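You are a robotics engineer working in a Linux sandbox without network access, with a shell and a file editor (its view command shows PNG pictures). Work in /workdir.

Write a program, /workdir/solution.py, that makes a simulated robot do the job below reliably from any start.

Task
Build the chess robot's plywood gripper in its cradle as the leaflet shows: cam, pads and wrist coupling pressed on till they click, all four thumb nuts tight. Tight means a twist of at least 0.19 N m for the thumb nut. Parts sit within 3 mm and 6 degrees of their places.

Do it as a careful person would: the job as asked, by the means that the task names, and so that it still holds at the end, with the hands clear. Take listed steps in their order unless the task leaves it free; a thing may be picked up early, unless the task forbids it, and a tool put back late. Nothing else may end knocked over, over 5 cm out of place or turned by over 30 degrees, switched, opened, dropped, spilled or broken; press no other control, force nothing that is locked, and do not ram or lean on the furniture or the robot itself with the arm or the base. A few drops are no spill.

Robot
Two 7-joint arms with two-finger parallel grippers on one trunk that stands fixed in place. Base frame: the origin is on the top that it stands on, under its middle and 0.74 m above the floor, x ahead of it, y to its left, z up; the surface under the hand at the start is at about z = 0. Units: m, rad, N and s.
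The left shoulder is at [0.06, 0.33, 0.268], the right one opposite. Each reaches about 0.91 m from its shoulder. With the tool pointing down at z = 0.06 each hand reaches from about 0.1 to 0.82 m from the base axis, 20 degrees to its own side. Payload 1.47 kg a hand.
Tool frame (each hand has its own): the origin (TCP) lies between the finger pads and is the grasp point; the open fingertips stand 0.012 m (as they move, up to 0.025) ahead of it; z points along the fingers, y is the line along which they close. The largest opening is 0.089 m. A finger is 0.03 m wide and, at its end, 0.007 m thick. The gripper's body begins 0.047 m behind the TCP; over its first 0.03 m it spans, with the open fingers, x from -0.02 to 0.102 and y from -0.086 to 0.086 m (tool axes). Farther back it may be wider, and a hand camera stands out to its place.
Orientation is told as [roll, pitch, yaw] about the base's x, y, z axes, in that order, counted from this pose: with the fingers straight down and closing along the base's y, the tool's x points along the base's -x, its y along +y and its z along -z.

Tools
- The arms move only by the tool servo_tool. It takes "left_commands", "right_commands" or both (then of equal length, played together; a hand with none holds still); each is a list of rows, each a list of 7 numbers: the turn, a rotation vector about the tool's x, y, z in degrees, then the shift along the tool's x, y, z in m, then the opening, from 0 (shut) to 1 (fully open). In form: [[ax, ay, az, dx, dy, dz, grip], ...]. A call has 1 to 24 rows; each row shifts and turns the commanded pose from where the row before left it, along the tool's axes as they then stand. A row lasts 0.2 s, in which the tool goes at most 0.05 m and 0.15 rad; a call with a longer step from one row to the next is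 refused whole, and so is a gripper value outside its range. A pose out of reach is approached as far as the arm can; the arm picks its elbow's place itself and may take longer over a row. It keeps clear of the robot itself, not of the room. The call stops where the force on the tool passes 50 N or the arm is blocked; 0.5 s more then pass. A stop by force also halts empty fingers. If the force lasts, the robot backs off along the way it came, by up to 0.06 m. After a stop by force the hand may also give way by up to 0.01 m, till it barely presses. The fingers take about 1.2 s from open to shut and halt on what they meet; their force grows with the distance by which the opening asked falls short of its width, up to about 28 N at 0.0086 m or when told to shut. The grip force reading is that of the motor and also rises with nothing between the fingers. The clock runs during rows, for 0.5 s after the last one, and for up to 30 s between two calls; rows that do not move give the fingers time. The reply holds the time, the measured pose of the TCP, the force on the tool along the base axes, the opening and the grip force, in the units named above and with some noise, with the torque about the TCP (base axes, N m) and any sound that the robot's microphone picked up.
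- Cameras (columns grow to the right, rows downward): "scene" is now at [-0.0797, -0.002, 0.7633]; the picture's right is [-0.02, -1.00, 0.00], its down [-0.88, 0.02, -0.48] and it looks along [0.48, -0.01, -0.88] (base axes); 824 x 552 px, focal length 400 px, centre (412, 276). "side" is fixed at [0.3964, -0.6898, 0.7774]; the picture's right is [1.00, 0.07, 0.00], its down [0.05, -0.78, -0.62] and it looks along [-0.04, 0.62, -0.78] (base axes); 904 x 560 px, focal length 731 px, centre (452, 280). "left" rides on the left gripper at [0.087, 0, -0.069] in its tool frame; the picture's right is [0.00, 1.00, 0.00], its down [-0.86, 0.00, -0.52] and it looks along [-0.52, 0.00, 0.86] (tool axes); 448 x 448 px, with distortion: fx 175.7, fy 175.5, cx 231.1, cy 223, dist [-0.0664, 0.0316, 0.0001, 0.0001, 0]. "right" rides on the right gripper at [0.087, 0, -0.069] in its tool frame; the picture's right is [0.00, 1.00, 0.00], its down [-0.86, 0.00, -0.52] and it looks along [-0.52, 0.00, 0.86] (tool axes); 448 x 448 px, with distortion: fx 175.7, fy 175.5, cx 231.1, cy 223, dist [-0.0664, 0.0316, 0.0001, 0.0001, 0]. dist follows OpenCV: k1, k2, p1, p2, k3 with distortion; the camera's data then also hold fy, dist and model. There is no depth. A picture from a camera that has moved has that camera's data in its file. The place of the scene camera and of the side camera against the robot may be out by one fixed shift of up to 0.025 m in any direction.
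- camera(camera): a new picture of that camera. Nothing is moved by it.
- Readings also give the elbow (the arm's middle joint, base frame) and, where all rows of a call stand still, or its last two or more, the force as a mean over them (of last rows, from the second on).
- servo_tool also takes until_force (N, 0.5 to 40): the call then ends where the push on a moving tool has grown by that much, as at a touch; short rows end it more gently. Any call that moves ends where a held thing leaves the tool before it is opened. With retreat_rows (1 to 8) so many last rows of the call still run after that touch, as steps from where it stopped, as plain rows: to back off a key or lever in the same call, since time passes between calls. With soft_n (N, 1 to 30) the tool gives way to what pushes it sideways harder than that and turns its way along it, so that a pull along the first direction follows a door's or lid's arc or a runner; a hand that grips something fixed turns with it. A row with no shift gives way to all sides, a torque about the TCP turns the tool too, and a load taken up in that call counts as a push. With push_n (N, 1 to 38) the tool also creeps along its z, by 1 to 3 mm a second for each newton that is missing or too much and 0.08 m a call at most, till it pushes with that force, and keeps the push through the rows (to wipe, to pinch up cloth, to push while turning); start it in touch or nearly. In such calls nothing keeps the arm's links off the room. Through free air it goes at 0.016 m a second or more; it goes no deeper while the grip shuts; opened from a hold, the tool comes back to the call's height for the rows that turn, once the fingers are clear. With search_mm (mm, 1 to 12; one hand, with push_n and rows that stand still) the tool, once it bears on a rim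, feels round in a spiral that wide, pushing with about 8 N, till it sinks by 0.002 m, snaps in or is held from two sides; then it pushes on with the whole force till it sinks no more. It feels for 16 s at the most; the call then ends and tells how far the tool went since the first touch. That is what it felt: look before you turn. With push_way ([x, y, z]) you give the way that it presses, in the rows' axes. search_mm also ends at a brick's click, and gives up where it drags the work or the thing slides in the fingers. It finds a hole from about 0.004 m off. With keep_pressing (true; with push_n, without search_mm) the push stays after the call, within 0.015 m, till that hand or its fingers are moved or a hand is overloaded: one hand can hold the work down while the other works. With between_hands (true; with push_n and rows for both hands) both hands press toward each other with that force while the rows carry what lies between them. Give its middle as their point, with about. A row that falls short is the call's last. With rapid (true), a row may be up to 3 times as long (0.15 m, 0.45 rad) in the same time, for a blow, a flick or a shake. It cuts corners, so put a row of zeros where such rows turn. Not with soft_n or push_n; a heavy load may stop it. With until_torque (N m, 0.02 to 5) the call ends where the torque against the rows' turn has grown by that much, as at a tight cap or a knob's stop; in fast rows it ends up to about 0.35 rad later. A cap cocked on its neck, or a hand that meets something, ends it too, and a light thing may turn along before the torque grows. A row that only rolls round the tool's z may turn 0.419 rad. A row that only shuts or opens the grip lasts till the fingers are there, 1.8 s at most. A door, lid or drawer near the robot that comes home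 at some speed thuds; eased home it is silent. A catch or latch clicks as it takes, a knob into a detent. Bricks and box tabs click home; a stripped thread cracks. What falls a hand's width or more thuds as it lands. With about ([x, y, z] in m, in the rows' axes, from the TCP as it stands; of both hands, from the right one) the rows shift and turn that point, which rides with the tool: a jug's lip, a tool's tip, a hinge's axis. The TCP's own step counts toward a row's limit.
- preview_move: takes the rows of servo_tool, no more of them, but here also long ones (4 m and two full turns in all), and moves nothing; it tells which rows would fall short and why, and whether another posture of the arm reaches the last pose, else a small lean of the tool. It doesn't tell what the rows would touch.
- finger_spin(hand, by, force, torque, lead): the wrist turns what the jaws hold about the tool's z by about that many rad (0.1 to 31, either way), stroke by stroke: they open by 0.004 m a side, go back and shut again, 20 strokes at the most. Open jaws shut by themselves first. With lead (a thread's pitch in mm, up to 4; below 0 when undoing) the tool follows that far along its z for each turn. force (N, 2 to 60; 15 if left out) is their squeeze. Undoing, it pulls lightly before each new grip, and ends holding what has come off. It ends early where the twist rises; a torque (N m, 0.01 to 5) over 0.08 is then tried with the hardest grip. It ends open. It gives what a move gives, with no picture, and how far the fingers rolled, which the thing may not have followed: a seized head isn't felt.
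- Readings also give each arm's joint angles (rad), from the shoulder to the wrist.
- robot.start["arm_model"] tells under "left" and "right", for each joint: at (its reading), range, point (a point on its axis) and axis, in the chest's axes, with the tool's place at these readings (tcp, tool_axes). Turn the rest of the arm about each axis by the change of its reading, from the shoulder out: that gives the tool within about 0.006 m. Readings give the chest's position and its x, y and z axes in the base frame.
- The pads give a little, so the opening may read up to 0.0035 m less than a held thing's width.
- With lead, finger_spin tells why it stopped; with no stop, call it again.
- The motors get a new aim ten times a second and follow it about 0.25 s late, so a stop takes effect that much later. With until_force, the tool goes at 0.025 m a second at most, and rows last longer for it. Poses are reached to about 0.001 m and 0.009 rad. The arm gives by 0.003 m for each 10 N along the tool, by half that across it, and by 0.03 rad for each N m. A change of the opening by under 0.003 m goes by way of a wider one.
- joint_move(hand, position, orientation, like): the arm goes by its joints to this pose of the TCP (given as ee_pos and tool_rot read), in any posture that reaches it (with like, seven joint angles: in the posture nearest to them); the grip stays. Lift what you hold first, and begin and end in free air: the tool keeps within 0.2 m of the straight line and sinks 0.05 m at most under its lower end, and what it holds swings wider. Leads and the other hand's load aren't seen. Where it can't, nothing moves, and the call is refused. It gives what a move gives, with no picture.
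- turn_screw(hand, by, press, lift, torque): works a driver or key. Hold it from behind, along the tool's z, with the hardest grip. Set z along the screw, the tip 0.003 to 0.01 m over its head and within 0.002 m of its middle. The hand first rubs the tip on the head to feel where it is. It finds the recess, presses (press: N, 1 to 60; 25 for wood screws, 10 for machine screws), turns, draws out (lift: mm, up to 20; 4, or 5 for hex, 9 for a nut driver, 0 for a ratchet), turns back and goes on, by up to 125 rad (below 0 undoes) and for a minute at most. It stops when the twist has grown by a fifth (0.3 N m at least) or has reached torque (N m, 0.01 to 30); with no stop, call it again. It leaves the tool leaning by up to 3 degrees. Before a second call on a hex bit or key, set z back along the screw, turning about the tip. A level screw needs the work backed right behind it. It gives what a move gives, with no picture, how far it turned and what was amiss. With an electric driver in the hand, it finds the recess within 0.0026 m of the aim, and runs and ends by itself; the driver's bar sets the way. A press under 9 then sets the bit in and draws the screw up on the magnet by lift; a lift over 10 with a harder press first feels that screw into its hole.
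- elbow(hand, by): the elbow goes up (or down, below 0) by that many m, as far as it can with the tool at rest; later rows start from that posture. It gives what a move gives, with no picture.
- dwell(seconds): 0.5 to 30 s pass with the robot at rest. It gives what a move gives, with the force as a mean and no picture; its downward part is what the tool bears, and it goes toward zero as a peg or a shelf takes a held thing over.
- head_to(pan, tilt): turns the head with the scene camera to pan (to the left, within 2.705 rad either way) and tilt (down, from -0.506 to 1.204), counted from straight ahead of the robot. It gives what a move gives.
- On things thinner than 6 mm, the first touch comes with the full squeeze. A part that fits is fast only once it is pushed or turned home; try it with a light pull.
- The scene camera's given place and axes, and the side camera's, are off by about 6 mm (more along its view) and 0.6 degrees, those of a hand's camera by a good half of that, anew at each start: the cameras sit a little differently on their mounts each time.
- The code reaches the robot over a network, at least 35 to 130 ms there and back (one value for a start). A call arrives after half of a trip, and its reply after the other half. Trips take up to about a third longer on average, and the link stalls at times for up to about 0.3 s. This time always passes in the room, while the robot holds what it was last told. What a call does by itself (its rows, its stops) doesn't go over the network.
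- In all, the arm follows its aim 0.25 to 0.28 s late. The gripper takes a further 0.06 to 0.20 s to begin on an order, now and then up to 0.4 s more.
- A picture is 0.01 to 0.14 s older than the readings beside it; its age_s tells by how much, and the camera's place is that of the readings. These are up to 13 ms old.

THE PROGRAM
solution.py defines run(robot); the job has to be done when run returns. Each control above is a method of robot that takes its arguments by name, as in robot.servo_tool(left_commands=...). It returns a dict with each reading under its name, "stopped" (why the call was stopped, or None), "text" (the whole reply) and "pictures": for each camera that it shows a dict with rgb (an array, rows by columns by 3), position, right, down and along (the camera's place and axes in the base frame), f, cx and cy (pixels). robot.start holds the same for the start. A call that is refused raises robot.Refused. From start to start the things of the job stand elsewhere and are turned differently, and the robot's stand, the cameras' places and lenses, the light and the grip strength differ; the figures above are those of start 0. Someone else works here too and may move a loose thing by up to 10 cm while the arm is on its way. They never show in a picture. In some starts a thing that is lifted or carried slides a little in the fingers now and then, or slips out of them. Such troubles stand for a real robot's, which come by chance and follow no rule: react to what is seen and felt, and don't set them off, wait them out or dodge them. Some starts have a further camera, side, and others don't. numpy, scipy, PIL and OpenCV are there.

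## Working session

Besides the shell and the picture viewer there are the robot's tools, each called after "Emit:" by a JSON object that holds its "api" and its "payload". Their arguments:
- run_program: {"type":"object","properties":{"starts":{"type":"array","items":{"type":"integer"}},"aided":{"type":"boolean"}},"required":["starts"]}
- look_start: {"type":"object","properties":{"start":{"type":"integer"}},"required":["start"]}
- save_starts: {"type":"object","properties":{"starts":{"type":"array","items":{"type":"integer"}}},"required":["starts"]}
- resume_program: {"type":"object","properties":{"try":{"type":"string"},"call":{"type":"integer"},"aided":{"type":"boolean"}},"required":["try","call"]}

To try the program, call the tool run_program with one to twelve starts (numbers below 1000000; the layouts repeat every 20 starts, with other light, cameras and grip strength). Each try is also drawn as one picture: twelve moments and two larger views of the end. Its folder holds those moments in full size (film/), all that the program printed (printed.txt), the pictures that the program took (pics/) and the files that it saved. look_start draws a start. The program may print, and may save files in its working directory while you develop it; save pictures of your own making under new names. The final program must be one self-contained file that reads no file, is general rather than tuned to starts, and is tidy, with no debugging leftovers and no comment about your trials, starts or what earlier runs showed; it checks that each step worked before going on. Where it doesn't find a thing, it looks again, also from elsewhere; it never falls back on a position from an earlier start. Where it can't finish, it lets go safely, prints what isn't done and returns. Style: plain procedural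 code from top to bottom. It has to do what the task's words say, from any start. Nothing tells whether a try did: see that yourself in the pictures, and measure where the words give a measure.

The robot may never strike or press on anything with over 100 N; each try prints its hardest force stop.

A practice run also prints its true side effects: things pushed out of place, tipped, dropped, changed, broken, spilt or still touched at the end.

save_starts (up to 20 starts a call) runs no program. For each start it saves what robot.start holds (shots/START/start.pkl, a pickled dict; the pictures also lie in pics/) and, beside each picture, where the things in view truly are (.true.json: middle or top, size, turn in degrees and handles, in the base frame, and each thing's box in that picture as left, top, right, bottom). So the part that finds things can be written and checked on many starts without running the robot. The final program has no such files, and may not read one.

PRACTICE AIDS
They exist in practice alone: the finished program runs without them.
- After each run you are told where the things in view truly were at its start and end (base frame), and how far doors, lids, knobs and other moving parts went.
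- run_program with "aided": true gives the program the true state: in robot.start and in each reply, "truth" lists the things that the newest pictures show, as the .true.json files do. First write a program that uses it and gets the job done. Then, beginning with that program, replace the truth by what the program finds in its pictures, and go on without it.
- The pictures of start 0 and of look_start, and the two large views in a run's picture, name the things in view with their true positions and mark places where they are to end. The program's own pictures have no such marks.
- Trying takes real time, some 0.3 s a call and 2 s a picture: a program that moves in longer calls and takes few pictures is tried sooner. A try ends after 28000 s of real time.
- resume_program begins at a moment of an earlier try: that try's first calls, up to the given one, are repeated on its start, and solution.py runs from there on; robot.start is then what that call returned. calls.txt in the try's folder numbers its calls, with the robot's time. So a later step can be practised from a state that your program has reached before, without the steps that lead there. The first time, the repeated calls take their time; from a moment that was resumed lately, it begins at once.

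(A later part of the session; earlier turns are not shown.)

```bash
cd /workdir/dev; cat p5_room.py p6_travel.py
```

```text
# ---------------------------------------------------------------- the room: mat, base plate, leaflet

ROOM = {"base": None, "cast": {}, "fixed": {}, "felt": []}
THINGS = []  # the parts that lie about or sit in the assembly: kind, pose, how sure, and step if built
MAT = make_shape([box(-200, 100, -380, 380, -14, 0)], step=12 * MM)
PALETTE = {  # logarithms of red and of blue over green, counted from the mean of mat and table
    "ground": [(-0.05, -0.175), (0, 0), (0.05, 0.175)],
    "orange": [(0.9, -0.8), (0.75, -0.52), (1.1, -0.7)],
    "red": [(1.2, -0.08), (0.85, -0.03)],
    "brass": [(0.47, -0.66), (0.5, -1.0), (0.15, -0.7)],
    "blue": [(-0.17, 0.48), (0, 0.41)],
    "wood": [(0.35, -0.26), (0.44, -0.36)],
    "grey": [(0.27, 0), (0.3, -0.07)],
}
COLOURS = [*PALETTE, "white"]


def chroma(rgb):
    logs = np.log(rgb + 4)
    return logs[..., ::2] - logs[..., 1:2]


def grid(low, high, step):
    return np.stack(np.meshgrid(*[np.arange(a, b + 1e-9, step) for a, b in zip(low, high)], indexing="ij"), -1)


def clear_pixels(view, pixels):
    """Which pixels lie in the picture and off the open fingers."""
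    across, down = pixels[..., 0], pixels[..., 1]
    between = np.abs(across - view["centre"][0]) < 50
    return (across > 3) & (across < 444) & (down > 3) & (down < np.where(between, 350, 250))


def plan_chroma(views, points):
    """The middling chroma of points over the views; not a number where none shows them."""
    layers = []
    for view in views:
        pixels = project(view, points)
        layers.append(np.where(clear_pixels(view, pixels)[..., None], chroma(sample(view["rgb"], pixels)), np.nan))
    layers = np.sort(layers, axis=0)
    middle = np.sum(~np.isnan(layers), axis=0, keepdims=True) // 2
    return np.take_along_axis(layers, middle, axis=0)[0]


def largest_patch(mask):
    labels, _ = ndimage.label(mask)
    return labels == np.argmax(np.bincount(labels.ravel(), mask.ravel()))


def find_base(views):
    """The base plate's pose from the green mat that carries its cradle, or None."""
    points = grid((0.08, -0.6, MAT_TOP), (0.7, 0.6, MAT_TOP), 3 * MM)[:, :, 0]
    colours = plan_chroma(views, points)
    green = largest_patch(ndimage.binary_opening(np.all(colours < -0.08, axis=2), iterations=2))
    middle, (long, short), angle = cv2.minAreaRect(points[green][:, :2].astype(np.float32))
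    if abs(max(long, short) - 0.76) > 0.05 or abs(min(long, short) - 0.3) > 0.05:
        return None
    yaw = wrap(2 * np.radians(angle + (90 if long > short else 0))) / 2
    pose = frame([*middle, MAT_TOP], spin(yaw)) @ frame([50 * MM, 0, 0])
    return fit(MAT, pose, views, [10 * MM, 10 * MM, 1e-5, 1e-5, 1e-5, 0.02], (10, 8, 6, 4))


def calibrate(views, rough):
    """Finds one camera's place on its mount, and the base plate's pose, from views all round the plate."""
    spread = [8 * MM, 8 * MM, 1e-5, 1e-5, 1e-5, 0.02]
    for x, y in sorted(itertools.product((0, 8, -8, 16, -16), repeat=2), key=np.linalg.norm):
        MOUNT[views[0]["hand"]][:] = 0
        base = fit(BASE, shifted(rough, [x * MM, y * MM, 0]), views, spread, (9, 8, 6, 5, 4, 3), calibrate=True)
        base = fit(BASE, base, views, spread, (3, 2, 1.5, 1.5), calibrate=True)
        if agreement(BASE, base, views) > 0.52:
            return base
    raise Trouble("the base plate is not to be made out")


def learn_colours(hand, views):
    """Notes the chroma halfway between mat and table as this hand's camera sees them."""
    mat = apply(ROOM["base"], grid((-0.19, -0.37, 0), (0.09, 0.37, 0), 0.01))
    table = apply(ROOM["base"], grid((-0.28, -0.25, -MAT_TOP), (-0.21, 0.25, -MAT_TOP), 0.01))
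    chromas = [np.nanmedian(plan_chroma(views, points.reshape(-1, 3)), axis=0) for points in (mat, table)]
    ROOM["cast"][hand] = np.mean(chromas, 0).astype(np.float32)


@functools.cache
def palette_table():
    """The number of the nearest colour for chromas from -2 to 2 in steps of 0.02."""
    chromas = grid((-2, -2), (2, 2), 0.02)[:, :, None]
    return np.argmin([dot(chromas - shades, chromas - shades).min(2) for shades in PALETTE.values()], 0)


def sort_colours(views):
    """Gives each view a map with the number of each pixel's colour; grey far brighter than the ground is white."""
    for view in views:
        cells = np.clip((chroma(view["rgb"]) - ROOM["cast"][view["hand"]] + 2.01) / 0.02, 0, 200).astype(int)
        colours = palette_table()[cells[..., 0], cells[..., 1]].astype(np.uint8)
        ground, light = (colours == 0) + np.float32(0.01), view["rgb"][..., 1]
        usual = cv2.blur(light * ground, (41, 41)) / cv2.blur(ground, (41, 41))
        colours[(colours == COLOURS.index("grey")) & (light > 1.2 * usual)] = COLOURS.index("white")
        view["colours"] = colours


def explain(views, shape, pose, colours):
    """Takes the pixels of these colours within a known shape's outline out of the vote."""
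    numbers = [COLOURS.index(colour) for colour in colours]
    for view in views:
        outline = np.zeros_like(view["colours"])
        for wire in shape["wires"]:
            points = apply(pose, wire)
            points = points[apply(inverse(camera_pose(view)), points)[:, 2] > 0.02]
            if len(points):
                hull = cv2.convexHull(np.rint(project(view, points)).astype(np.int32))
                cv2.fillConvexPoly(outline, hull, 1)
                cv2.polylines(outline, [hull], True, 1, 3)
        view["colours"][(outline > 0) & np.isin(view["colours"], numbers)] = len(COLOURS)


def votes(views, points):
    """For each colour of the palette, the share of the near views that show it at each point."""
    flat = points.reshape(-1, 3)
    counts = np.zeros((len(COLOURS) + 1, len(flat)), np.float32)
    for view in views:
        sight = flat - view["told"][:3, 3]
        near = np.flatnonzero(dot(sight, sight) < 0.37 ** 2)
        pixels = np.rint(project(view, flat[near])).astype(int)
        seen = clear_pixels(view, pixels)
        counts[view["colours"][pixels[seen, 1], pixels[seen, 0]], near[seen]] += 1
    return (counts[:-1] / np.maximum(counts[:-1].sum(0), 2.5)).reshape((-1,) + points.shape[:-1])


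def share_of(colours, views, points):
    return votes(views, points)[[COLOURS.index(colour) for colour in colours]].sum(0)


def floor_height(points):
    """The height of mat, trays or table under the points."""
    x, y, _ = np.moveaxis(apply(inverse(ROOM["base"]), points), -1, 0)
    return MAT_TOP * ((np.abs(x + 0.05) < 0.15) & (np.abs(y) < 0.38)) + 28 * MM * ((np.abs(x) < 0.21) & (y < -0.417))


def find_leaflet(views):
    """The pose of the middle of the leaflet's foot, behind the mat."""
    points = apply(ROOM["base"], grid((0.102, -0.5, -MAT_TOP), (0.24, 0.5, -MAT_TOP), 2 * MM)[:, :, 0])
    card = largest_patch(ndimage.binary_opening(share_of(COLOURS[1:], views, points) > 0.6, np.ones((15, 25))))
    columns = np.flatnonzero(card.any(0))
    foot = points[card.argmax(0)[columns], columns]
    foot = foot[np.abs(foot[:, 0] - np.median(foot[:, 0])) < 0.025]
    along_x, along_y, x, y = cv2.fitLine(foot[:, :2].astype(np.float32), cv2.DIST_L1, 0, 0.01, 0.001)[:, 0]
    middle = (foot[0, 1] + foot[-1, 1]) / 2
    return frame([x + (middle - y) * along_x / along_y, middle, 0], spin(-np.arctan(along_x / along_y)))
# ---------------------------------------------------------------- free space and travel

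TRAVEL_HEIGHT = 0.2
TABLE = make_shape([box(-300, 900, -900, 900, -90, 0)], step=0.3)
WALLS = make_shape([box(-900, 600, 570, 900, -90, 1200), box(330, 600, -900, 900, -90, 1200)], step=0.3)
TRAYS = make_shape([box(-215, 215, -700, -416, -14, 15), box(-210, 210, -700, -460, 15, 35)], step=0.01)
TRAY_RIM = make_shape([box(-212, 212, -423, -418, -14, 14)] + [box(x - 9, x + 9, -700, -418, -14, 14) for x in (-203, 3, 203)], step=0.01)
LEAFLET = make_shape([prism([(-3, 0), (131, 285), (200, 285), (200, 0)], -230, 230)], step=0.02)
TRUNK = make_shape([box(-150, 112, -45, 45, 0, 70)] + [solid for y in (330, -330) for solid in (
    disc(68, 0, 190, (60, y)), oval(78, 122, 190, 350, (60, y)))], step=0.03)


def obstacles(without=None, ground=True):
    """Shapes and poses of all that stands about but one thing, with or without table and mat."""
    fixed = [entry for name, entry in ROOM["fixed"].items() if ground or name not in ("table", "mat")]
    return fixed + ROOM["felt"] + [(SHAPES[thing["kind"]], thing["pose"]) for thing in THINGS if thing is not without]


def is_clear(shape, pose, margin, without=None):
    return all(gap_between(shape, pose, *obstacle) >= margin for obstacle in obstacles(without))


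def arm_room(hand, joints):
    """How far elbow and forearm keep off walls, leaflet and table, beyond what they need."""
    _, points, axes = forward(hand, joints)
    links = np.array([points[3] + 0.11 * axes[3], points[3] - 0.11 * axes[3], points[4]])
    gaps = [depth_outside(shape["solids"], apply(inverse(pose), links)).min()
            for shape, pose in (ROOM["fixed"]["walls"], ROOM["fixed"]["leaflet"])]
    return min(min(gaps) - 0.085, links[:, 2].min() - 0.14)


def line_between(start, end):
    count = int(np.linalg.norm(end[:3, 3] - start[:3, 3]) / 0.06) + 1
    vector = turn_of(start[:3, :3].T @ end[:3, :3])
    return [frame(start[:3, 3] + share * (end[:3, 3] - start[:3, 3]), start[:3, :3] @ turn(share * vector))
            for share in np.arange(1, count + 1) / count]


def posture(hand, poses):
    """Joint angles at the first pose from which the arm passes through the others with room, or None."""
    line = [poses[0]] + [pose for pair in zip(poses, poses[1:]) for pose in line_between(*pair)]
    for swivel in (0, 0.3, -0.3, 0.6, -0.6, 0.9, -0.9):
        chain = [None]
        for pose in line:
            chain.append(solve_joints(hand, pose, swivel, chain[-1]))
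            if chain[-1] is None or arm_room(hand, chain[-1]) < 0:
                break
        else:
            return chain[1]
    return None


def backed_off(tool, distance):
    return tool @ frame([0, 0, -distance])


def station_over(tool):
    """A pose at travel height, well off the arms' columns, from which the tool is reached in a line."""
    station = raised(tool, max(0, TRAVEL_HEIGHT - tool[2, 3]))
    for hand in HANDS:
        outward = (station[:3, 3] - shoulder(hand)) * [1, 1, 0]
        station = shifted(station, unit(outward) * max(0, 0.25 - np.linalg.norm(outward)))
    return station


def path_room(hand, corners):
    """The least room of arm and hand along straight joint moves, beyond what they need."""
    moving, least = [(hand_at(reading(hand, "opening")), frame())], 1.0
    if ARM["held"] and ARM["held"]["hand"] == hand:
        moving.append((SHAPES[ARM["held"]["thing"]["kind"]], ARM["held"]["in tool"]))
    for start, end in zip(corners, corners[1:]):
        for share in np.linspace(0, 1, int(np.abs(end - start).max() / 0.25) + 3)[1:-1]:
            joints = start + share * (end - start)
            tool = forward(hand, joints)[0]
            gaps = [gap_between(shape, tool @ offset, *ROOM["fixed"][name])
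                    for shape, offset in moving for name in ("walls", "leaflet", "trunk")]
            least = min(least, arm_room(hand, joints), min(gaps) - 0.01, tool[2, 3] - TRAVEL_HEIGHT + 0.035)
    return least


def joint_line(hand, goal, target):
    """Goes to the goal's joint angles in pieces so short that the arm keeps to the straight joint path."""
    start = reading(hand, "joint angles")
    upright = min(start[3], goal[3]) < 1.6 and min(start[1], goal[1]) < -0.7
    count = int(np.abs(goal - start)[:6].max() / (0.35 if upright else 1.0)) + 1
    for piece in range(1, count + 1):
        joints = start + (goal - start) * piece / count
        move_joints(hand, target if piece == count and target is not None else forward(hand, joints)[0], joints)


def travel(hand, goal, target=None):
    """Takes the arm to these joint angles, directly or by way of a high pose over the middle."""
    middle = frame([0.34, SIDE[hand] * 0.16, 0.33], tool_axes(0))
    hub = solve_joints(hand, middle @ frame(axes=spin(SIDE[hand] * 2.5)), 0)
    here = reading(hand, "joint angles")
    routes = [[goal], [np.r_[hub[:6], (here[6] + goal[6]) / 2], goal],
              [np.r_[hub[:6], here[6]], np.r_[hub[:6], goal[6]], goal]]
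    if path_room(hand, [here, goal]) < 0:
        routes.sort(key=lambda route: -min(path_room(hand, [here, *route]), 0))
    for route in routes:
        try:
            for joints in route:
                joint_line(hand, joints, target if joints is goal else None)
            return
        except ARM["robot"].Refused:
            continue
    raise Trouble(f"the {hand} arm finds no way")


def rise(hand):
    """Lifts the tool to travel height."""
    for _ in range(3):
        station = station_over(tool_pose(hand))
        if gap(station, tool_pose(hand)) < 5 * MM or move(hand, station):
            return
        check_hold()
    raise Trouble(f"the {hand} hand is stuck")


def stow(hand):
    """Raises an arm over its own column, out of the other's way."""
    if hand in ARM["at work"]:
        postures = [np.array([outward, -0.9, 0, 1.4, 0, 1.5, 0]) for outward in (0, -0.15, -0.3)]
        goal = max(postures, key=lambda joints: min(arm_room(hand, joints), 0))
        rise(hand)
        for _ in range(2):
            if np.abs(reading(hand, "joint angles") - goal).max() > 0.2:
                travel(hand, goal)
        ARM["at work"].remove(hand)


def go_to(hand, tool, then=(), opening=None):
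    """Brings the tool to a pose from above, in a posture that also suits the poses that follow."""
    station = station_over(tool)
    joints = posture(hand, [station, tool, *then])
    if joints is None:
        raise Trouble(f"the {hand} arm does not reach")
    stow(HANDS[1 - HANDS.index(hand)])
    ARM["at work"].add(hand)
    rise(hand)
    if opening is not None and abs(opening - ARM["grip"][hand] * WIDEST) > MM:
        set_opening(hand, opening)
    travel(hand, joints, station)
    if not np.allclose(station, tool):
        move(hand, tool, rest=1)
    check_hold()
    if gap(tool_pose(hand), tool) > 6 * MM:
        raise Trouble(f"the {hand} hand fell short")


def can_go(hand, tool, opening, margin=0.01, then=()):
    shape = hand_at(opening)
    poses = [station_over(tool), tool]
    return posture(hand, [*poses, *then]) is not None and all(is_clear(shape, pose, margin) for pose in poses)


def viewpoint(target, distance, yaw, lean, row):
    """The tool pose that shows the target in the middle column of the picture, at this row."""
    axes = tool_axes(yaw, lean)
    angle = np.radians(31.15) - np.arctan((223 - row) / 175.5)
    return frame(target - axes @ (CAMERA + distance * np.array([-np.sin(angle), 0, np.cos(angle)])), axes)


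def views_from(hand, tools):
    """Pictures from these poses, each drawn toward the middle as far as need be."""
    views = []
    for tool in tools:
        inward = np.array([0.38, 0, 0.25]) - tool[:3, 3]
        for nearer in (shifted(tool, inward * share) for share in (0, 0.06, 0.12, 0.2, 0.3)):
            if can_go(hand, nearer, WIDEST):
                go_to(hand, nearer, opening=WIDEST)
                views.append(take_view(hand))
                break
    return views


def place_room(base):
    """Sets the zones to keep off about the base plate's pose."""
    ROOM["base"] = base
    THINGS[:] = [{"kind": "plate", "pose": base, "seat": base, "step": 0, "sure": 1.0}]
    ROOM["fixed"].update(table=(TABLE, frame()), mat=(MAT, base), cradle=(CRADLE, base), trays=(TRAYS, base),
                         trunk=(TRUNK, frame()), walls=(WALLS, base))


def place_leaflet(foot):
    ROOM["fixed"]["leaflet"] = (LEAFLET, foot @ frame(axes=turn([np.pi / 2, 0, 0])))


def survey_views(hand, shift=0.0):
    """Pictures of this hand's half of the table, from both sides."""
    side, base = SIDE[hand], ROOM["base"]
    spots = [(30, 110, 90), (30, 240, 90), (30, 370, 90), (-120, 370, 90), (-140, 240, 90), (-150, 110, 90),
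             (-120, 190, 10), (-100, 330, 35), (20, 360, 180), (-130, 120, 180), (-150, 90, -90), (-110, 330, -90),
             (30, 330, -90)]
    return views_from(hand, [frame(apply(base, [x * MM + shift, (side * y + 15) * MM + shift, 0.165]),
                                   tool_axes(np.radians(side * yaw), 0.1)) for x, y, yaw in spots])


def calibration_views(hand):
    target = apply(ROOM["base"], [-0.01, 0, 0.026])
    return views_from(hand, [viewpoint(target, 0.22, np.radians(SIDE[hand] * yaw), np.radians(lean), row)
                             for yaw, lean, row in ((10, -10, 120), (270, -25, 170), (180, 5, 110), (90, -35, 150))])


def find_mat():
    """Looks down from high up, keeping well off the wall, till the mat with the cradle is found."""
    ROOM["fixed"].update(trunk=(TRUNK, frame()), walls=(WALLS, frame([0.4, -0.09, 0])))
    place_leaflet(frame([0.5, 0, 0]))
    views = []
    for x, height in ((0.38, 0.33), (0.32, 0.4), (0.44, 0.4)):
        views += views_from("right", [frame([x, y, height], tool_axes(-0.3)) for y in (-0.14, 0.1)])
        base = find_base(views)
        if base is not None:
            return base
    raise Trouble("the mat with the cradle is not to be seen")
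```

```bash
cd /workdir/dev; cat p7_find.py
```

```text
# ---------------------------------------------------------------- finding the parts

VOXEL = 3 * MM
FLAT = np.array([3 * MM, 3 * MM, 0.1 * MM, 1e-5, 1e-5, 0.1])  # how freely a fit may shift and turn a pose
FREE = np.array([3 * MM, 3 * MM, 2 * MM, 0.2, 0.2, 0.2])
ON_SIDE, ON_END, OVER = turn([np.pi / 2, 0, 0]), turn([0, np.pi / 2, 0]), turn([np.pi, 0, 0])
RESTS = {  # the ways in which each kind can lie on a flat surface, besides upright
    "servo": [ON_SIDE, ON_SIDE.T, ON_END, ON_END.T], "bush": [ON_SIDE], "collar": [ON_SIDE], "pad": [ON_SIDE],
    "spacer": [ON_SIDE], "nut": [ON_SIDE, OVER], "coupling": [ON_SIDE],
}
PALE = ("white", "grey")
FAMILIES = {("orange",): ["coupling"], ("red",): ["pad"], ("blue",): ["servo"], ("brass",): ["bush"],
            ("wood",): ["cover", "left finger", "right finger", "bush"], PALE: ["cam", "spacer", "nut", "collar", "servo"]}
TINTS = {kind: colours for colours, kinds in FAMILIES.items() for kind in kinds}
TINTS.update(servo=("blue", *PALE), nut=("grey",), collar=("grey",), bush=("brass", "wood"), plate=("wood",))
CLICKING = ("cam", "pad", "coupling")
REVERSIBLE = ("cam", "collar", "pad", "spacer", "coupling")
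ROUND = ("bush", "collar", "pad", "spacer", "nut", "coupling")
LABEL = grid((0.002, -0.004, 0.025), (0.014, 0.004, 0.025), 0.004)
COUNT = {"bush": 2, "collar": 2, "pad": 2, "spacer": 4, "nut": 4}


@functools.cache
def inner_points(kind):
    """Points spread through a part, and the number of voxels that it fills."""
    corners = SHAPES[kind]["corners"]
    points = np.random.default_rng(0).uniform(corners.min(0), corners.max(0), (4000, 3))
    points = points[depth_outside(SHAPES[kind]["solids"], points) < 0]
    return points, len(points) / 4000 * np.prod(np.ptp(corners, axis=0) / VOXEL)


def top_points(kind, pose):
    """Points of a part's upper surface, away from its rims and holes."""
    shape, points = SHAPES[kind], inner_points(kind)[0]
    points = points[(depth_outside(shape["solids"], points) < -1.2 * MM) & (depth_outside(shape["marks"], points) > MM)]
    points = points + 1.5 * MM * pose[2, :3]
    return apply(pose, points[depth_outside(shape["solids"], points + MM * pose[2, :3]) > 0][:100])


def placed(points, axes, positions):
    return points @ np.swapaxes(axes, -1, -2) + positions[..., None, :]


def resting(kind, axes, positions):
    """The positions raised or lowered till the part touches mat or table."""
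    rim = SHAPES[kind]["point"][~SHAPES[kind]["outline_only"]]
    rim = placed(rim[::len(rim) // 140 * 2 + 1], axes, positions)
    return positions + UP * (floor_height(rim) - rim[..., 2]).max(-1)[..., None]


def middle_of(thing):
    return apply(thing["pose"], SHAPES[thing["kind"]]["middle"])


def is_upright(thing):
    return tilt_of(thing["pose"]) < np.radians(3)


def best_filling(kind, rest, seed, volume, corner, upright=None):
    """The pose that best fills the volume about the seed, and its worth; given an upright guess, a leaning pose."""
    random = np.random.default_rng(0)
    shape, points, size_in_voxels = SHAPES[kind], inner_points(kind)[0][:130], inner_points(kind)[1]
    count = 1500 if "finger" in kind or upright is not None else 400
    axes = Rotation.from_rotvec(np.outer(random.uniform(-np.pi, np.pi, count), UP)).as_matrix() @ rest
    positions = seed - placed(points[random.integers(len(points), size=(count, 1))], axes, np.zeros(3))[:, 0]
    if upright is not None:
        axes[::2], positions[::2] = upright[:3, :3], upright[:3, 3]
        middles = positions + axes @ shape["middle"]
        axes = axes @ Rotation.from_rotvec(random.normal(0, [0.6, 0.2 if "finger" in kind else 0.6, 0], (count, 3))).as_matrix()
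        positions = middles - axes @ shape["middle"]
    for size in (8, 6, 4, 3, 2, 1.5, 1, 0):
        positions = resting(kind, axes, positions)
        cells = np.rint((placed(points, axes, positions) - corner) / VOXEL).astype(int)
        worth = size_in_voxels * volume.take(np.ravel_multi_index(cells.T, volume.shape, mode="clip")).mean(0)
        parents = np.repeat(np.argsort(-worth)[:20], 12)
        noise = random.normal(0, size * MM / 2, (len(parents), 6)) * (np.arange(len(parents)) % 12 > 0)[:, None]
        middles = (positions + axes @ shape["middle"])[parents] + noise[:, :3]
        turns = noise[:, 3:] / shape["radius"] * (UP if upright is None else 1)
        axes = Rotation.from_rotvec(turns).as_matrix() @ axes[parents]
        positions = middles - axes @ shape["middle"]
    return frame(positions[0], axes[0]), worth.max()


def best_views(views, point, count=7):
    """The nearest views that show the point."""
    showing = [view for view in views if clear_pixels(view, project(view, point))]
    return sorted(showing, key=lambda view: np.linalg.norm(view["told"][:3, 3] - point))[:count]


def blockers_near(point, without=None):
    near = [(SHAPES[t["kind"]]["solids"], t["pose"]) for t in THINGS
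            if t is not without and np.linalg.norm(middle_of(t) - point) < SHAPES[t["kind"]]["radius"] + 0.1]
    return [(CRADLE["solids"], ROOM["base"]), *near]


def turned_over(kind, pose):
    return pose @ frame(SHAPES[kind]["middle"], OVER) @ frame(-SHAPES[kind]["middle"])


def head_toward(thing, way):
    """Takes that end of a part with like ends for its top which points more this way."""
    if thing["kind"] in REVERSIBLE and thing["pose"][:3, 2] @ way < 0:
        thing["pose"] = turned_over(thing["kind"], thing["pose"])


def look_alikes(kind, pose, leaning, views):
    """Poses that fill much the same space; the servo's are told apart by its label."""
    if kind == "servo":
        turns = [turn([roll * np.pi / 2, 0, 0]) @ spin(yaw) for roll in range(4 if leaning else 1) for yaw in (0, np.pi)]
        poses = [pose @ frame([0, 0, 12 * MM], axes) @ frame([0, 0, -12 * MM]) for axes in turns]
        return [max(poses, key=lambda alike: np.mean([share_of(colours, views, apply(alike, LABEL))
                                                      for colours in (PALE, ["white"])]))]
    if kind in ("nut", "bush") and (leaning or abs(pose[2, 2]) < 0.5):
        return [pose, turned_over(kind, pose)]
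    return [turned_over(kind, pose) if kind in REVERSIBLE and pose[2, 2] < 0 else pose]


def levelled(kind, pose):
    """A nearly upright pose set square on its floor."""
    floors = floor_height(apply(pose, SHAPES[kind]["corners"]))
    axes = ROOM["base"][:3, :3] if kind in ROUND else aligning(pose[:3, 2], UP) @ pose[:3, :3]
    position = apply(pose, SHAPES[kind]["middle"]) - axes @ SHAPES[kind]["middle"]
    return frame([*position[:2], floors[np.argmin(np.abs(floors - pose[2, 3]))]], axes)


def certainty(kind, pose, views, blockers):
    """How well edges and colour bear a pose out.  A spacer mirrors the ground, so lying it shows mainly by colour."""
    edges = agreement(SHAPES[kind], pose, views, blockers)
    top = top_points(kind, pose)
    tint = share_of(TINTS[kind], views, top).mean() / max(0.4, share_of(COLOURS, views, top).mean())
    floating = abs(resting(kind, pose[:3, :3], pose[:3, 3])[2] - pose[2, 3])
    if kind == "spacer" and tilt_of(pose) > 0.5:
        edges, tint = edges + 0.2, 1.8 * tint - 0.85
    inside = apply(pose, inner_points(kind)[0][:60])
    if np.mean(floor_height(inside) > MAT_TOP) > 0.7:
        return 0.0
    overlap = max(np.mean(depth_outside(solids, apply(inverse(other), inside)) < 0) for solids, other in blockers)
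    return edges * np.clip((tint - 0.35) / 0.35, 0, 1) - 0.02 * max(0, floating / MM - 1.5) - overlap


def polished(thing, rivals, views, blockers):
    """The thing in the best pose that fits lead to from leaning poses near its own and its rivals'."""
    random, kind = np.random.default_rng(0), thing["kind"]
    middle = SHAPES[kind]["middle"]
    for number in range(50):
        start = thing if number % 2 else rivals[number // 2 % len(rivals)]
        axes = start["pose"][:3, :3] @ turn(random.normal(0, [0.35, 0.1, 0.05] if "finger" in kind else 0.3, 3))
        position = resting(kind, axes, middle_of(start) - axes @ middle + random.normal(0, 1.5 * MM, 3))
        pose = random.choice(look_alikes(kind, frame(position, axes), True, views))
        pose = fit(SHAPES[kind], pose, views, FREE, (5, 4, 3, 2, 1.5, 1.5), blockers)
        sure = certainty(kind, pose, views, blockers)
        if sure > thing["sure"] + (0.01 if thing["leaning"] else 0.06):
            thing = {**thing, "pose": pose, "sure": sure, "leaning": True}
        if number > 14 and thing["sure"] > 0.48:
            break
    return thing


def identify(kinds, seed, views):
    """The part and pose that best explain the pictures about a seed, or None."""
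    reach = 0.15 if TINTS[kinds[0]] == ("wood",) else 0.05
    corner = np.array([*(seed[:2] - reach), VOXEL / 2])
    shares = votes(best_views(views, seed, 10), grid(corner, [*(seed[:2] + reach), 0.07], VOXEL))
    views, blockers = best_views(views, seed), blockers_near(seed)
    guesses = []
    for kind in kinds:
        volume = np.minimum(2 * sum(shares[COLOURS.index(colour)] for colour in TINTS[kind]) - shares.sum(0), 0.7)
        fillings = [best_filling(kind, rest, seed, volume, corner) for rest in [np.eye(3), *RESTS.get(kind, [])]]
        fillings.append(best_filling(kind, np.eye(3), seed, volume, corner, fillings[0][0]))
        for number, (pose, worth) in enumerate(fillings):
            leaning = number == len(fillings) - 1
            guesses += [(kind, alike, leaning, worth) for alike in look_alikes(kind, pose, leaning, views)]
    most = max(1.0, *(guess[3] for guess in guesses))
    guesses = [guess for guess in guesses if guess[3] > min(0.5 * most, 0.3 * inner_points(guess[0])[1])]
    if "spacer" in kinds and seed[2] - floor_height(seed) > 0.035:
        guesses.append(("spacer", frame([*seed[:2], floor_height(seed)]), False, most))
    found = []
    for kind, pose, leaning, worth in guesses:
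        reaches = (9, 7, 4, 3, 2, 1.5) if kind == "cover" else (4, 3, 2, 1.5, 1.5)
        pose = fit(SHAPES[kind], pose, views, FREE if leaning else FLAT, reaches, blockers)
        sure = certainty(kind, pose, views, blockers)
        found.append((sure + 0.2 * worth / most - 0.05 * leaning, worth / inner_points(kind)[1],
                      {"kind": kind, "pose": pose, "sure": sure, "leaning": leaning}))
    DEBUG(seed, found, most)
    _, filled, thing = max(found, key=lambda entry: entry[0], default=(0, 0, None))
    if filled > 0.25 and 0.1 < thing["sure"] < 0.56:
        thing = polished(thing, [rival for *_, rival in found if rival["kind"] == thing["kind"]], views, blockers)
    if thing and is_upright(thing):
        thing["pose"] = fit(SHAPES[thing["kind"]], levelled(thing["kind"], thing["pose"]), views, FLAT, (2, 1.5), blockers)
    return thing


def missing(kind, sure=0.0):
    return COUNT.get(kind, 1) - sum(thing["kind"] == kind and thing["sure"] >= sure for thing in THINGS)


def explain_thing(views, thing):
    explain(views, SHAPES[thing["kind"]], thing["pose"], [*TINTS[thing["kind"]], *PALE])


def is_taken(point):
    return any(depth_outside(shape["solids"], apply(inverse(pose), point)) < 2 * MM for shape, pose in obstacles())


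def find_seeds(views, low, high):
    """For each family of colours, the spots over the table that most views show in it, the clearest first."""
    step = 4 * MM
    layer = grid([*low, 2 * MM], [*high, 2 * MM], step)[:, :, 0]
    levels = [layer + UP * step * level for level in range(18)]
    shares = np.stack([votes(views, points) * (points[..., 2] > floor_height(points)) for points in levels], -1)
    seeds = {}
    for colours in FAMILIES:
        share = sum(shares[COLOURS.index(colour)] for colour in colours)
        strength = ndimage.gaussian_filter(share, 1.3 if colours == ("wood",) else 0.8)
        peaks = np.argwhere((strength > 0.33) & (strength == ndimage.maximum_filter(strength, 5)))
        seeds[colours] = layer[0, 0] + step * peaks[np.argsort(-strength[tuple(peaks.T)])]
    return seeds


def is_borne_out(thing, views):
    """False where a loose thing is in doubt, or where views near it do not show it."""
    middle = middle_of(thing)
    near = [view for view in best_views(views, middle) if np.linalg.norm(view["told"][:3, 3] - middle) < 0.24]
    return "step" in thing or thing["sure"] > 0 and (
        len(near) < 3 or certainty(thing["kind"], thing["pose"], near, blockers_near(middle, thing)) > 0.25)


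def off_the_mat(point):
    """The way from the mat to a point beside it, which is the way in which things topple from its edge."""
    local = apply(inverse(ROOM["base"]), point)
    return ROOM["base"][:3, :3] @ unit(local - np.clip(local, [-0.19, -0.37, -1], [0.09, 0.37, 1]))


def find_parts(views, centre=None):
    """Brings the known things up to date with the views, about one point or all over the table."""
    low, high = ROOM["base"][:2, 3] + [[-0.31, -0.424], [0.23, 0.48]]
    if centre is not None:
        low, high = np.maximum(low, centre[:2] - 0.13), np.minimum(high, centre[:2] + 0.13)
    sort_colours(views)
    THINGS[:] = [thing for thing in THINGS if is_borne_out(thing, views)]
    explain(views, CRADLE, ROOM["base"], ["wood", *PALE])
    explain(views, TRAY_RIM, ROOM["base"], PALE)
    explain(views, TRAYS, ROOM["base"], ["orange", "red", "brass", "blue", "wood"])
    for name in ("leaflet", "trunk"):
        explain(views, *ROOM["fixed"][name], COLOURS[1:])
    for thing in THINGS:
        explain_thing(views, thing)
    for colours, seeds in find_seeds(views, low, high).items():
        for seed in seeds[:60]:
            kinds = [kind for kind in FAMILIES[colours] if missing(kind, 0.45 if kind == "servo" else 0.6) > 0]
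            if kinds and not is_taken(seed) and share_of(colours, views, seed) > 0.4:
                thing = identify(kinds, seed, views)
                if thing and thing["sure"] > 0.3:
                    thing["close"] = centre is not None and np.linalg.norm(middle_of(thing) - centre) < 0.05
                    head_toward(thing, UP + off_the_mat(middle_of(thing)))
                    THINGS.append(thing)
                    LOG("found", thing["kind"], pp(thing["pose"]), "tilt", round(np.degrees(tilt_of(thing["pose"]))), round(thing["sure"], 2))
                    explain_thing(views, thing)
    THINGS.sort(key=lambda thing: -thing["sure"])
    for number in reversed(range(len(THINGS))):
        if missing(THINGS[number]["kind"]) < 0:
            DEBUG(None, [THINGS[number]], 0)
            del THINGS[number]


def views_round(target, distance):
    tools = [viewpoint(target, distance, np.radians(yaw), np.radians(lean), row)
             for yaw, lean, row in ((0, -12, 200), (75, -12, 200), (145, 0, 130), (215, -12, 200), (290, -12, 200))]
    return views_from(max(hands_in_turn(), key=lambda hand: sum(can_go(hand, tool, WIDEST) for tool in tools)), tools)


def look_round(thing):
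    """Finds a loose thing anew, there or nearby, in close views from all sides."""
    target = np.clip(middle_of(thing), [0.1, -0.6, 0.02], [0.7, 0.6, 0.03])
    views = views_round(target, 0.19)
    thing["sure"] = 0
    LOG("look round", thing["kind"], target, [view.get("n") for view in views])
    find_parts(views, target)
    for other in THINGS:
        if other["kind"] == thing["kind"] and gap_xy(other["pose"], thing["pose"]) < 0.03 and "step" not in other:
            head_toward(other, thing["pose"][:3, 2] + (0 if thing["kind"] in CLICKING else UP))


def search_table(shift):
    find_parts([view for hand in hands_in_turn() for view in survey_views(hand, shift)])


def refit(thing, views, spread, offsets=(np.eye(4),)):
    """Fits a known thing again from its pose and from these offsets to it; tells how well the best fit agrees."""
    shape, blockers = SHAPES[thing["kind"]], blockers_near(middle_of(thing), thing)
    poses = [fit(shape, thing["pose"] @ offset, views, spread, blockers=blockers) for offset in offsets]
    scores = [agreement(shape, pose, views, blockers) for pose in poses]
    LOG("refit", thing["kind"], pp(inverse(thing["pose"]) @ poses[np.argmax(scores)]), round(agreement(shape, thing["pose"], views, blockers), 2), round(max(scores), 2), views[0].get("n"))
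    thing["pose"] = poses[np.argmax(scores)]
    return max(scores)
```

```bash
cd /workdir/dev; cat p8_grip.py
```

```text
# ---------------------------------------------------------------- gripping, and standing parts upright

ALONG, ACROSS = np.eye(3)[:2]
ANY_WAY = range(0, 360, 15)
FITTING = {  # the grip with which an upright part is fitted: x and height of the fingertips, width (mm), yaws (degrees)
    "servo": (-8, 11, 20, (0, 180)), "cam": (0, 2, 28, (0, 180)), "bush": (0, 16, 20, ANY_WAY),
    "left finger": (0, 2, 34, (0, 180, 18, 162, -18, -162)), "right finger": (0, 2, 34, (0, 180, 18, 162, -18, -162)),
    "collar": (0, 2, 20, ANY_WAY), "pad": (0, 3, 18, ANY_WAY), "spacer": (0, 39.5, 14, ANY_WAY),
    "cover": (0, 9, 14, ANY_WAY), "nut": (0, 3, 26, ANY_WAY), "coupling": (0, 3, 36, ANY_WAY),
}
ALIKE_AFTER = {"servo": 360, "left finger": 360, "right finger": 360, "cam": 180, "cover": 90}  # degrees
FINGER_HOLDS = [((0, 0, z), ACROSS, 34) for z in (6, 9)] + [((x, 0, 8), axis, width) for x in (-33, 33)
                                                            for axis, width in ((ACROSS, 14), (UP, 12))]
HOLDS = {  # where else the pads can close: point (mm), axis (None for any that crosses the bore), width (mm)
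    "servo": [((0, 0, 13), ACROSS, 20), ((0, 0, 13), ALONG, 40), ((8, 0, 12), UP, 24)],
    "cam": [((0, 0, 7), ACROSS, 28), ((0, 0, 7), ALONG, 44)],
    "bush": [((0, 0, z), None, 20) for z in (10, 19)],
    "left finger": FINGER_HOLDS, "right finger": FINGER_HOLDS,
    "collar": [((0, 0, z), None, 20) for z in (3, 6)] + [((x, y, 4.5), UP, 9) for x, y in polygon(9.3, 8)],
    "pad": [((0, 0, z), None, 18) for z in (4, 10)] + [((x, y, 7), UP, 14) for x, y in polygon(7, 8)],
    "spacer": [((0, 0, z), None, 14) for z in (11, 24, 38)],
    "cover": [((0, 0, 17), None, 14)],
    "nut": [((0, 0, z), None, 26) for z in (4.7, 8, 11)] + [((x, y, 6.5), UP, 13) for x, y in polygon(4, 4)],
    "coupling": [((0, 0, z), None, 36) for z in (6, 12)],
}
SETTLES = {"spacer": (0, 0), "bush": (10, 2), "pad": (15, 3), "servo": (20, 3)}  # tilt (degrees) and drop (mm) they bear
SPARES = ((16 * MM, 3.5 * MM), (10 * MM, 2.5 * MM), (7 * MM, 1.2 * MM))  # spare opening, and room round the hand
PEGS = make_shape([box(-88, -82, -297, -117, 0, 14)] + [disc(3, 0, 6, at) for at in itertools.product((-27, 63), (-130, -220))])
WORK_ZONE = make_shape([box(-130, 75, -75, 75, 0, 80)], step=0.01)
APPROACH = 0.047


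def clearance(tool, opening, without):
    """The hand's least gap to anything but one thing; the fingertips may come 2 mm nearer from above."""
    shape, pose = hand_at(opening), raised(tool, 2 * MM)
    return min(gap_between(shape, pose, *obstacle) for obstacle in obstacles(without))


def hidden_share(thing, pose, tool):
    """How much of a part at this pose other things hide from the hand's camera."""
    points, eye = apply(pose, SHAPES[thing["kind"]]["point"][::5]), apply(tool, CAMERA)
    return np.mean(np.any([hidden(solids, apply(inverse(other), points), apply(inverse(other), eye))
                           for solids, other in blockers_near(pose[:3, 3], thing)], axis=0))


def over(tool):
    """The pose from which the open fingers slide down on both sides of a part."""
    return shifted(tool, APPROACH * unit(UP - tool[:3, 1] * tool[2, 1]))


def reaches(hand, tool, opening):
    return can_go(hand, over(tool), opening, 2 * MM, [tool])


def plan_fitting(thing, seat):
    """Hand, grip, spare opening and turned seat with which an upright part goes straight to its place, or None."""
    x, tip, width, yaws = FITTING[thing["kind"]]
    grips = {yaw: frame([x * MM, 0, tip * MM + tip_reach(width * MM)], tool_axes(np.radians(yaw))) for yaw in yaws}

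    def best_yaws(pose, opening, margin):
        rooms = {yaw: clearance(pose @ grips[yaw], opening, thing) for yaw in yaws}
        return sorted((yaw for yaw in yaws if rooms[yaw] > margin), key=lambda yaw: -min(rooms[yaw] / MM, 4)
                      + 4 * hidden_share(thing, pose, pose @ grips[yaw]) + 0.1 * (pose @ grips[yaw])[0, 0])

    @functools.cache
    def in_reach(hand, yaw, seated):
        return reaches(hand, (seat if seated else thing["pose"]) @ grips[yaw], (width + 10) * MM)

    ends = best_yaws(seat, (width + 6) * MM, MM)
    for spare, margin in SPARES:
        starts = best_yaws(thing["pose"], width * MM + spare, margin)
        for hand, end, start in itertools.product(hands_in_turn(), ends, starts):
            if (end - start) % ALIKE_AFTER.get(thing["kind"], 1) == 0 and in_reach(hand, start, False) and in_reach(hand, end, True):
                return hand, grips[start], spare, seat @ frame(axes=spin(np.radians(end - start)))
    return None


def toward(source, target, angle):
    """A unit vector turned toward another, by the angle at most."""
    vector = turn_of(aligning(source, target))
    return turn(unit(vector) * min(angle, np.linalg.norm(vector))) @ source


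def closing_ways(pose, axis):
    """Pairs of an axis across the part and a direction near it along which the fingers may close."""
    if axis is None:
        level = unit(np.cross(pose[:3, 2], UP + 1e-3 * pose[:3, 0]))
        ways = [(way, way) for way in (turn(pose[:3, 2] * np.radians(angle)) @ level for angle in range(0, 360, 15))]
    else:
        ways = [(way, toward(way, unit(way * [1, 1, 0]), angle))
                for way in (pose[:3, :3] @ axis, -pose[:3, :3] @ axis) for angle in (0, 0.35)]
    return [(way, closing) for way, closing in ways if abs(closing[2]) < 0.6]


def releases(kind, in_tool, opening, upward):
    """Ways to let a held part go so that it stands, or else gets halfway or stays as it lay: cost, upward, drop."""
    bore, options = in_tool[:3, 2], []
    tilt, drop = SETTLES.get(kind, (30, 5))
    ends = [(bore, 0), (-bore, 15)] if kind in REVERSIBLE and kind not in CLICKING else [(bore, 0)]
    goals = [(end, left, detour) for end, detour in ends for left in np.radians([0, tilt / 2, tilt])]
    if bore @ upward < -0.5:
        goals += [(side * unit(np.cross(bore, ACROSS)), 0, 20) for side in (1, -1)]
    for goal, left, detour in [*goals, (upward, 0, 40)]:
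        up = toward(goal, -UP, left)
        fall = np.min(apply(in_tool, SHAPES[kind]["corners"]) @ up) - np.min(hand_at(opening)["corners"] @ up)
        fall = max(0, fall / MM + 1.5)
        if up[2] < -0.25 and fall <= drop:
            topple = np.linalg.norm(up - goal) * (2 + SHAPES[kind]["radius"] / (5 * MM))
            options.append((detour + topple + fall / 2 + (up[0] / 0.8) ** 4 + (up[1] / 0.4) ** 2, up, fall * MM))
    return options


def odd_grips(thing):
    """All grips with a way to let go, the soundest first: cost, tool pose, width, the part in the tool, upward, drop."""
    grips, pose = [], thing["pose"]
    depths = np.array([12, 9, 7, 5, 4, 3])
    for point, axis, width in HOLDS[thing["kind"]]:
        point, width = apply(pose, np.multiply(point, MM)), width * MM
        for (way, closing), lean in itertools.product(closing_ways(pose, axis), (-32, -24, -16, 0, 16, 32)):
            down = unit(closing * closing[2] - UP)
            axes = np.stack([np.cross(closing, down), closing, down], 1) @ turn([0, np.radians(lean), 0])
            squared = frame(point, aligning(way, closing)) @ frame(-point) @ pose
            for x in (0, 2.5, -2.5, 6, -6, 9, -9, 11.5, -11.5):
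                positions = point - (np.outer(depths * MM, -UP) + [x * MM, 0, tip_reach(width)]) @ axes.T
                corners = placed(hand_at(width + 10 * MM)["corners"], axes, positions)
                for number in np.flatnonzero((corners[..., 2] - floor_height(corners)).min(1) > 0.8 * MM)[:1]:
                    tool = frame(positions[number], axes)
                    cost = (lean / 25) ** 2 + (x / 9) ** 2 + 12 / depths[number] + 3 * abs(closing[2]) + 20 * (1 - way @ closing)
                    options = releases(thing["kind"], inverse(tool) @ squared, width + 12 * MM, axes[2])
                    if options:
                        extra, up, drop = min(options, key=lambda option: option[0])
                        grips.append((cost + extra, tool, width, inverse(tool) @ squared, up, drop))
    return sorted(grips, key=lambda grip: grip[0])


def room_map(thing):
    """For the mat's points in steps of 4 mm, the distance to the next other thing, peg or rim."""
    points = grid((-0.2, -0.38, 0.004), (0.1, 0.38, 0.004), 4 * MM)[:, :, 0]
    rim = np.minimum(0.15 - np.abs(points[..., 0] + 0.05), 0.38 - np.abs(points[..., 1]))
    others = [(PEGS, ROOM["base"]), (WORK_ZONE, ROOM["base"]), *obstacles(thing, False)]
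    return np.min([rim, *(depth_outside(shape["solids"], apply(inverse(pose) @ ROOM["base"], points))
                          for shape, pose in others)], axis=0)


def free_place(hand, thing, in_tool, width, up, drop, room):
    """A tool pose that puts a held part on a bare patch of the mat, or None."""
    shape, base, options = SHAPES[thing["kind"]], ROOM["base"], []
    spots = grid((-0.17, -0.34, 0), (0.07, 0.34, 0), 0.02).reshape(-1, 3)
    for yaw in np.radians(range(0, 360, 30)):
        turned = frame(axes=spin(yaw) @ aligning(up, UP))
        points = apply(turned @ in_tool, shape["corners"])
        shift = UP * drop - [*(points.min(0) + points.max(0))[:2] / 2, points[:, 2].min()]
        cells = np.rint(((points[::3] + shift + spots[:, None])[..., :2] + [0.2, 0.38]) / (4 * MM)).astype(int)
        gaps = room.take(np.ravel_multi_index(cells.T, room.shape, mode="clip")).min(0)
        costs = 0.12 * np.linalg.norm(spots - [-0.05, SIDE[hand] * 0.2, 0], axis=1) - np.minimum(gaps, 0.04)
        options += [(costs[number], base @ shifted(turned, spots[number] + shift))
                    for number in np.argsort(costs)[:12:2] if gaps[number] > 8 * MM]
    for _, tool in sorted(options, key=lambda option: option[0]):
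        if clearance(raised(tool, 4 * MM), width + 12 * MM, thing) > 5 * MM and reaches(hand, tool, width + 12 * MM):
            return tool
    return None


def plan_resettling(thing):
    """Hand, grip, width and spare opening to take a part as it lies, and how and where to set it down, or None."""
    room, hopeless = room_map(thing), set()
    options = [(grip[0] + 4 * number, *SPARES[number], *grip[1:]) for grip in odd_grips(thing) for number in range(3)]
    for _, spare, margin, tool, width, in_tool, up, drop in sorted(options, key=lambda option: option[0])[:4000]:
        if (clearance(tool, width + spare, thing) > min(margin, 2.5 * MM)
                and gap_between(hand_at(width + spare), tool, SHAPES[thing["kind"]], thing["pose"]) > 1.5 * MM):
            for hand in hands_in_turn():
                likeness = (hand, *np.rint(tool[:3, 1:3] / 0.25).flat, *np.rint(up / 0.25))
                if likeness not in hopeless and reaches(hand, tool, width + spare):
                    place = free_place(hand, thing, in_tool, width, up, drop, room)
                    if place is not None:
                        return hand, inverse(thing["pose"]) @ tool, width, spare, in_tool, place, drop
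                hopeless.add(likeness)
    return None


def shows_colour(view, thing):
    """Whether one picture shows the part's colour where its top should be."""
    sort_colours([view])
    points = top_points(thing["kind"], thing["pose"])
    pixels = np.rint(project(view, points[in_sight(view, points, blockers_near(middle_of(thing), thing))])).astype(int)
    numbers = [COLOURS.index(colour) for colour in TINTS[thing["kind"]]]
    return len(pixels) < 4 or np.isin(view["colours"][pixels[:, 1], pixels[:, 0]], numbers).mean() > 0.3


def reach_down(hand, tool):
    """Slides the open fingers down to a pose; where they meet something, that place is kept off from then on."""
    move(hand, tool, until_force=4)
    if gap(tool_pose(hand), tool) > 3.5 * MM:
        LOG("met", pp(inverse(tool) @ tool_pose(hand)), reading(hand, "contact_force"), extra())
        half, tip = reading(hand, "opening") / MM / 2 + 4, tip_reach(reading(hand, "opening")) / MM
        ROOM["felt"].append((make_shape([box(-9, 9, y - 2, y + 2, tip, tip + 9) for y in (half, -half)]), tool_pose(hand)))
        raise Trouble("the fingers met something on their way down")


def pick(hand, thing, grip, width, spare):
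    """Closes the fingers on a part, after a look that it still lies there."""
    seen = thing["pose"]
    go_to(hand, over(seen @ grip), [seen @ grip], width + spare)
    view = take_view(hand)
    thing["moved"] = True
    if is_upright(thing):
        refit(thing, [view], FLAT)
    if gap_xy(seen, thing["pose"]) > 3 * MM or not shows_colour(view, thing):
        raise Trouble(f"the {thing['kind']} is not where it was seen")
    reach_down(hand, thing["pose"] @ grip)
    opening = set_opening(hand, 0)
    LOG("closed", opening, width, pp(inverse(thing["pose"] @ grip) @ tool_pose(hand)))
    if abs(opening - width) > 6 * MM:
        set_opening(hand, width + spare)
        raise Trouble(f"the fingers missed the {thing['kind']}")
    in_tool = inverse(grip)
    in_tool[[0, 2], 3] = (inverse(tool_pose(hand)) @ thing["pose"])[[0, 2], 3]
    ARM["held"] = {"hand": hand, "thing": thing, "width": opening, "in tool": in_tool, "lost": False,
                   "camera": inverse(view["tool"]) @ camera_pose(view)}


def lift(height=APPROACH):
    came_up = move_up(ARM["held"]["hand"], height)
    check_hold()
    if not came_up:
        raise Trouble(f"the {ARM['held']['thing']['kind']} does not come up")


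def let_go(spare):
    ARM["held"]["thing"]["pose"] = held_pose()
    held, ARM["held"] = ARM["held"], None
    set_opening(held["hand"], held["width"] + spare)


def draw_back(hand):
    move(hand, over(tool_pose(hand)), rest=1)


def set_down(place, drop):
    """Lowers the held part on to the mat till it touches, and lets go."""
    hand = ARM["held"]["hand"]
    go_to(hand, raised(place, 0.03), [place])
    move(hand, raised(place, 0 if drop else -6 * MM), until_force=3)
    LOG("set down", pp(inverse(place) @ tool_pose(hand)), extra())
    let_go(12 * MM)
    draw_back(hand)


def resettle(thing):
    """Takes a part that leans, lies or is hard to get at and stands it on a bare patch; False where no grip serves."""
    plan = plan_resettling(thing)
    if plan is None:
        return False
    hand, grip, width, spare, in_tool, place, drop = plan
    LOG("resettle", thing["kind"], hand, "part", pp(thing["pose"]), "z", thing["pose"][:3, 2], "to", (place @ in_tool)[:3, 2], "tool", pp(thing["pose"] @ grip), "in tool", pp(in_tool), "place", pp(place), "drop", drop, spare)
    pick(hand, thing, grip, width, spare)
    ARM["held"]["in tool"] = in_tool
    lift()
    set_down(place, drop)
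    return True


def free_hands():
    """Sets down what a hand still holds, and lifts the hands off the work."""
    held = ARM["held"]
    if is_holding():
        lift(0.08)
        up = tool_pose(held["hand"])[2, :3]
        place = free_place(held["hand"], held["thing"], held["in tool"], held["width"], up, 0, room_map(held["thing"]))
        if place is None:
            raise Trouble(f"there is no room to set the {held['thing']['kind']} down")
        set_down(place, 0)
    elif held:
        held["thing"]["pose"], ARM["held"] = held_pose(), None
    for hand in ARM["at work"]:
        if tool_pose(hand)[2, 3] < 0.11:
            draw_back(hand)
```

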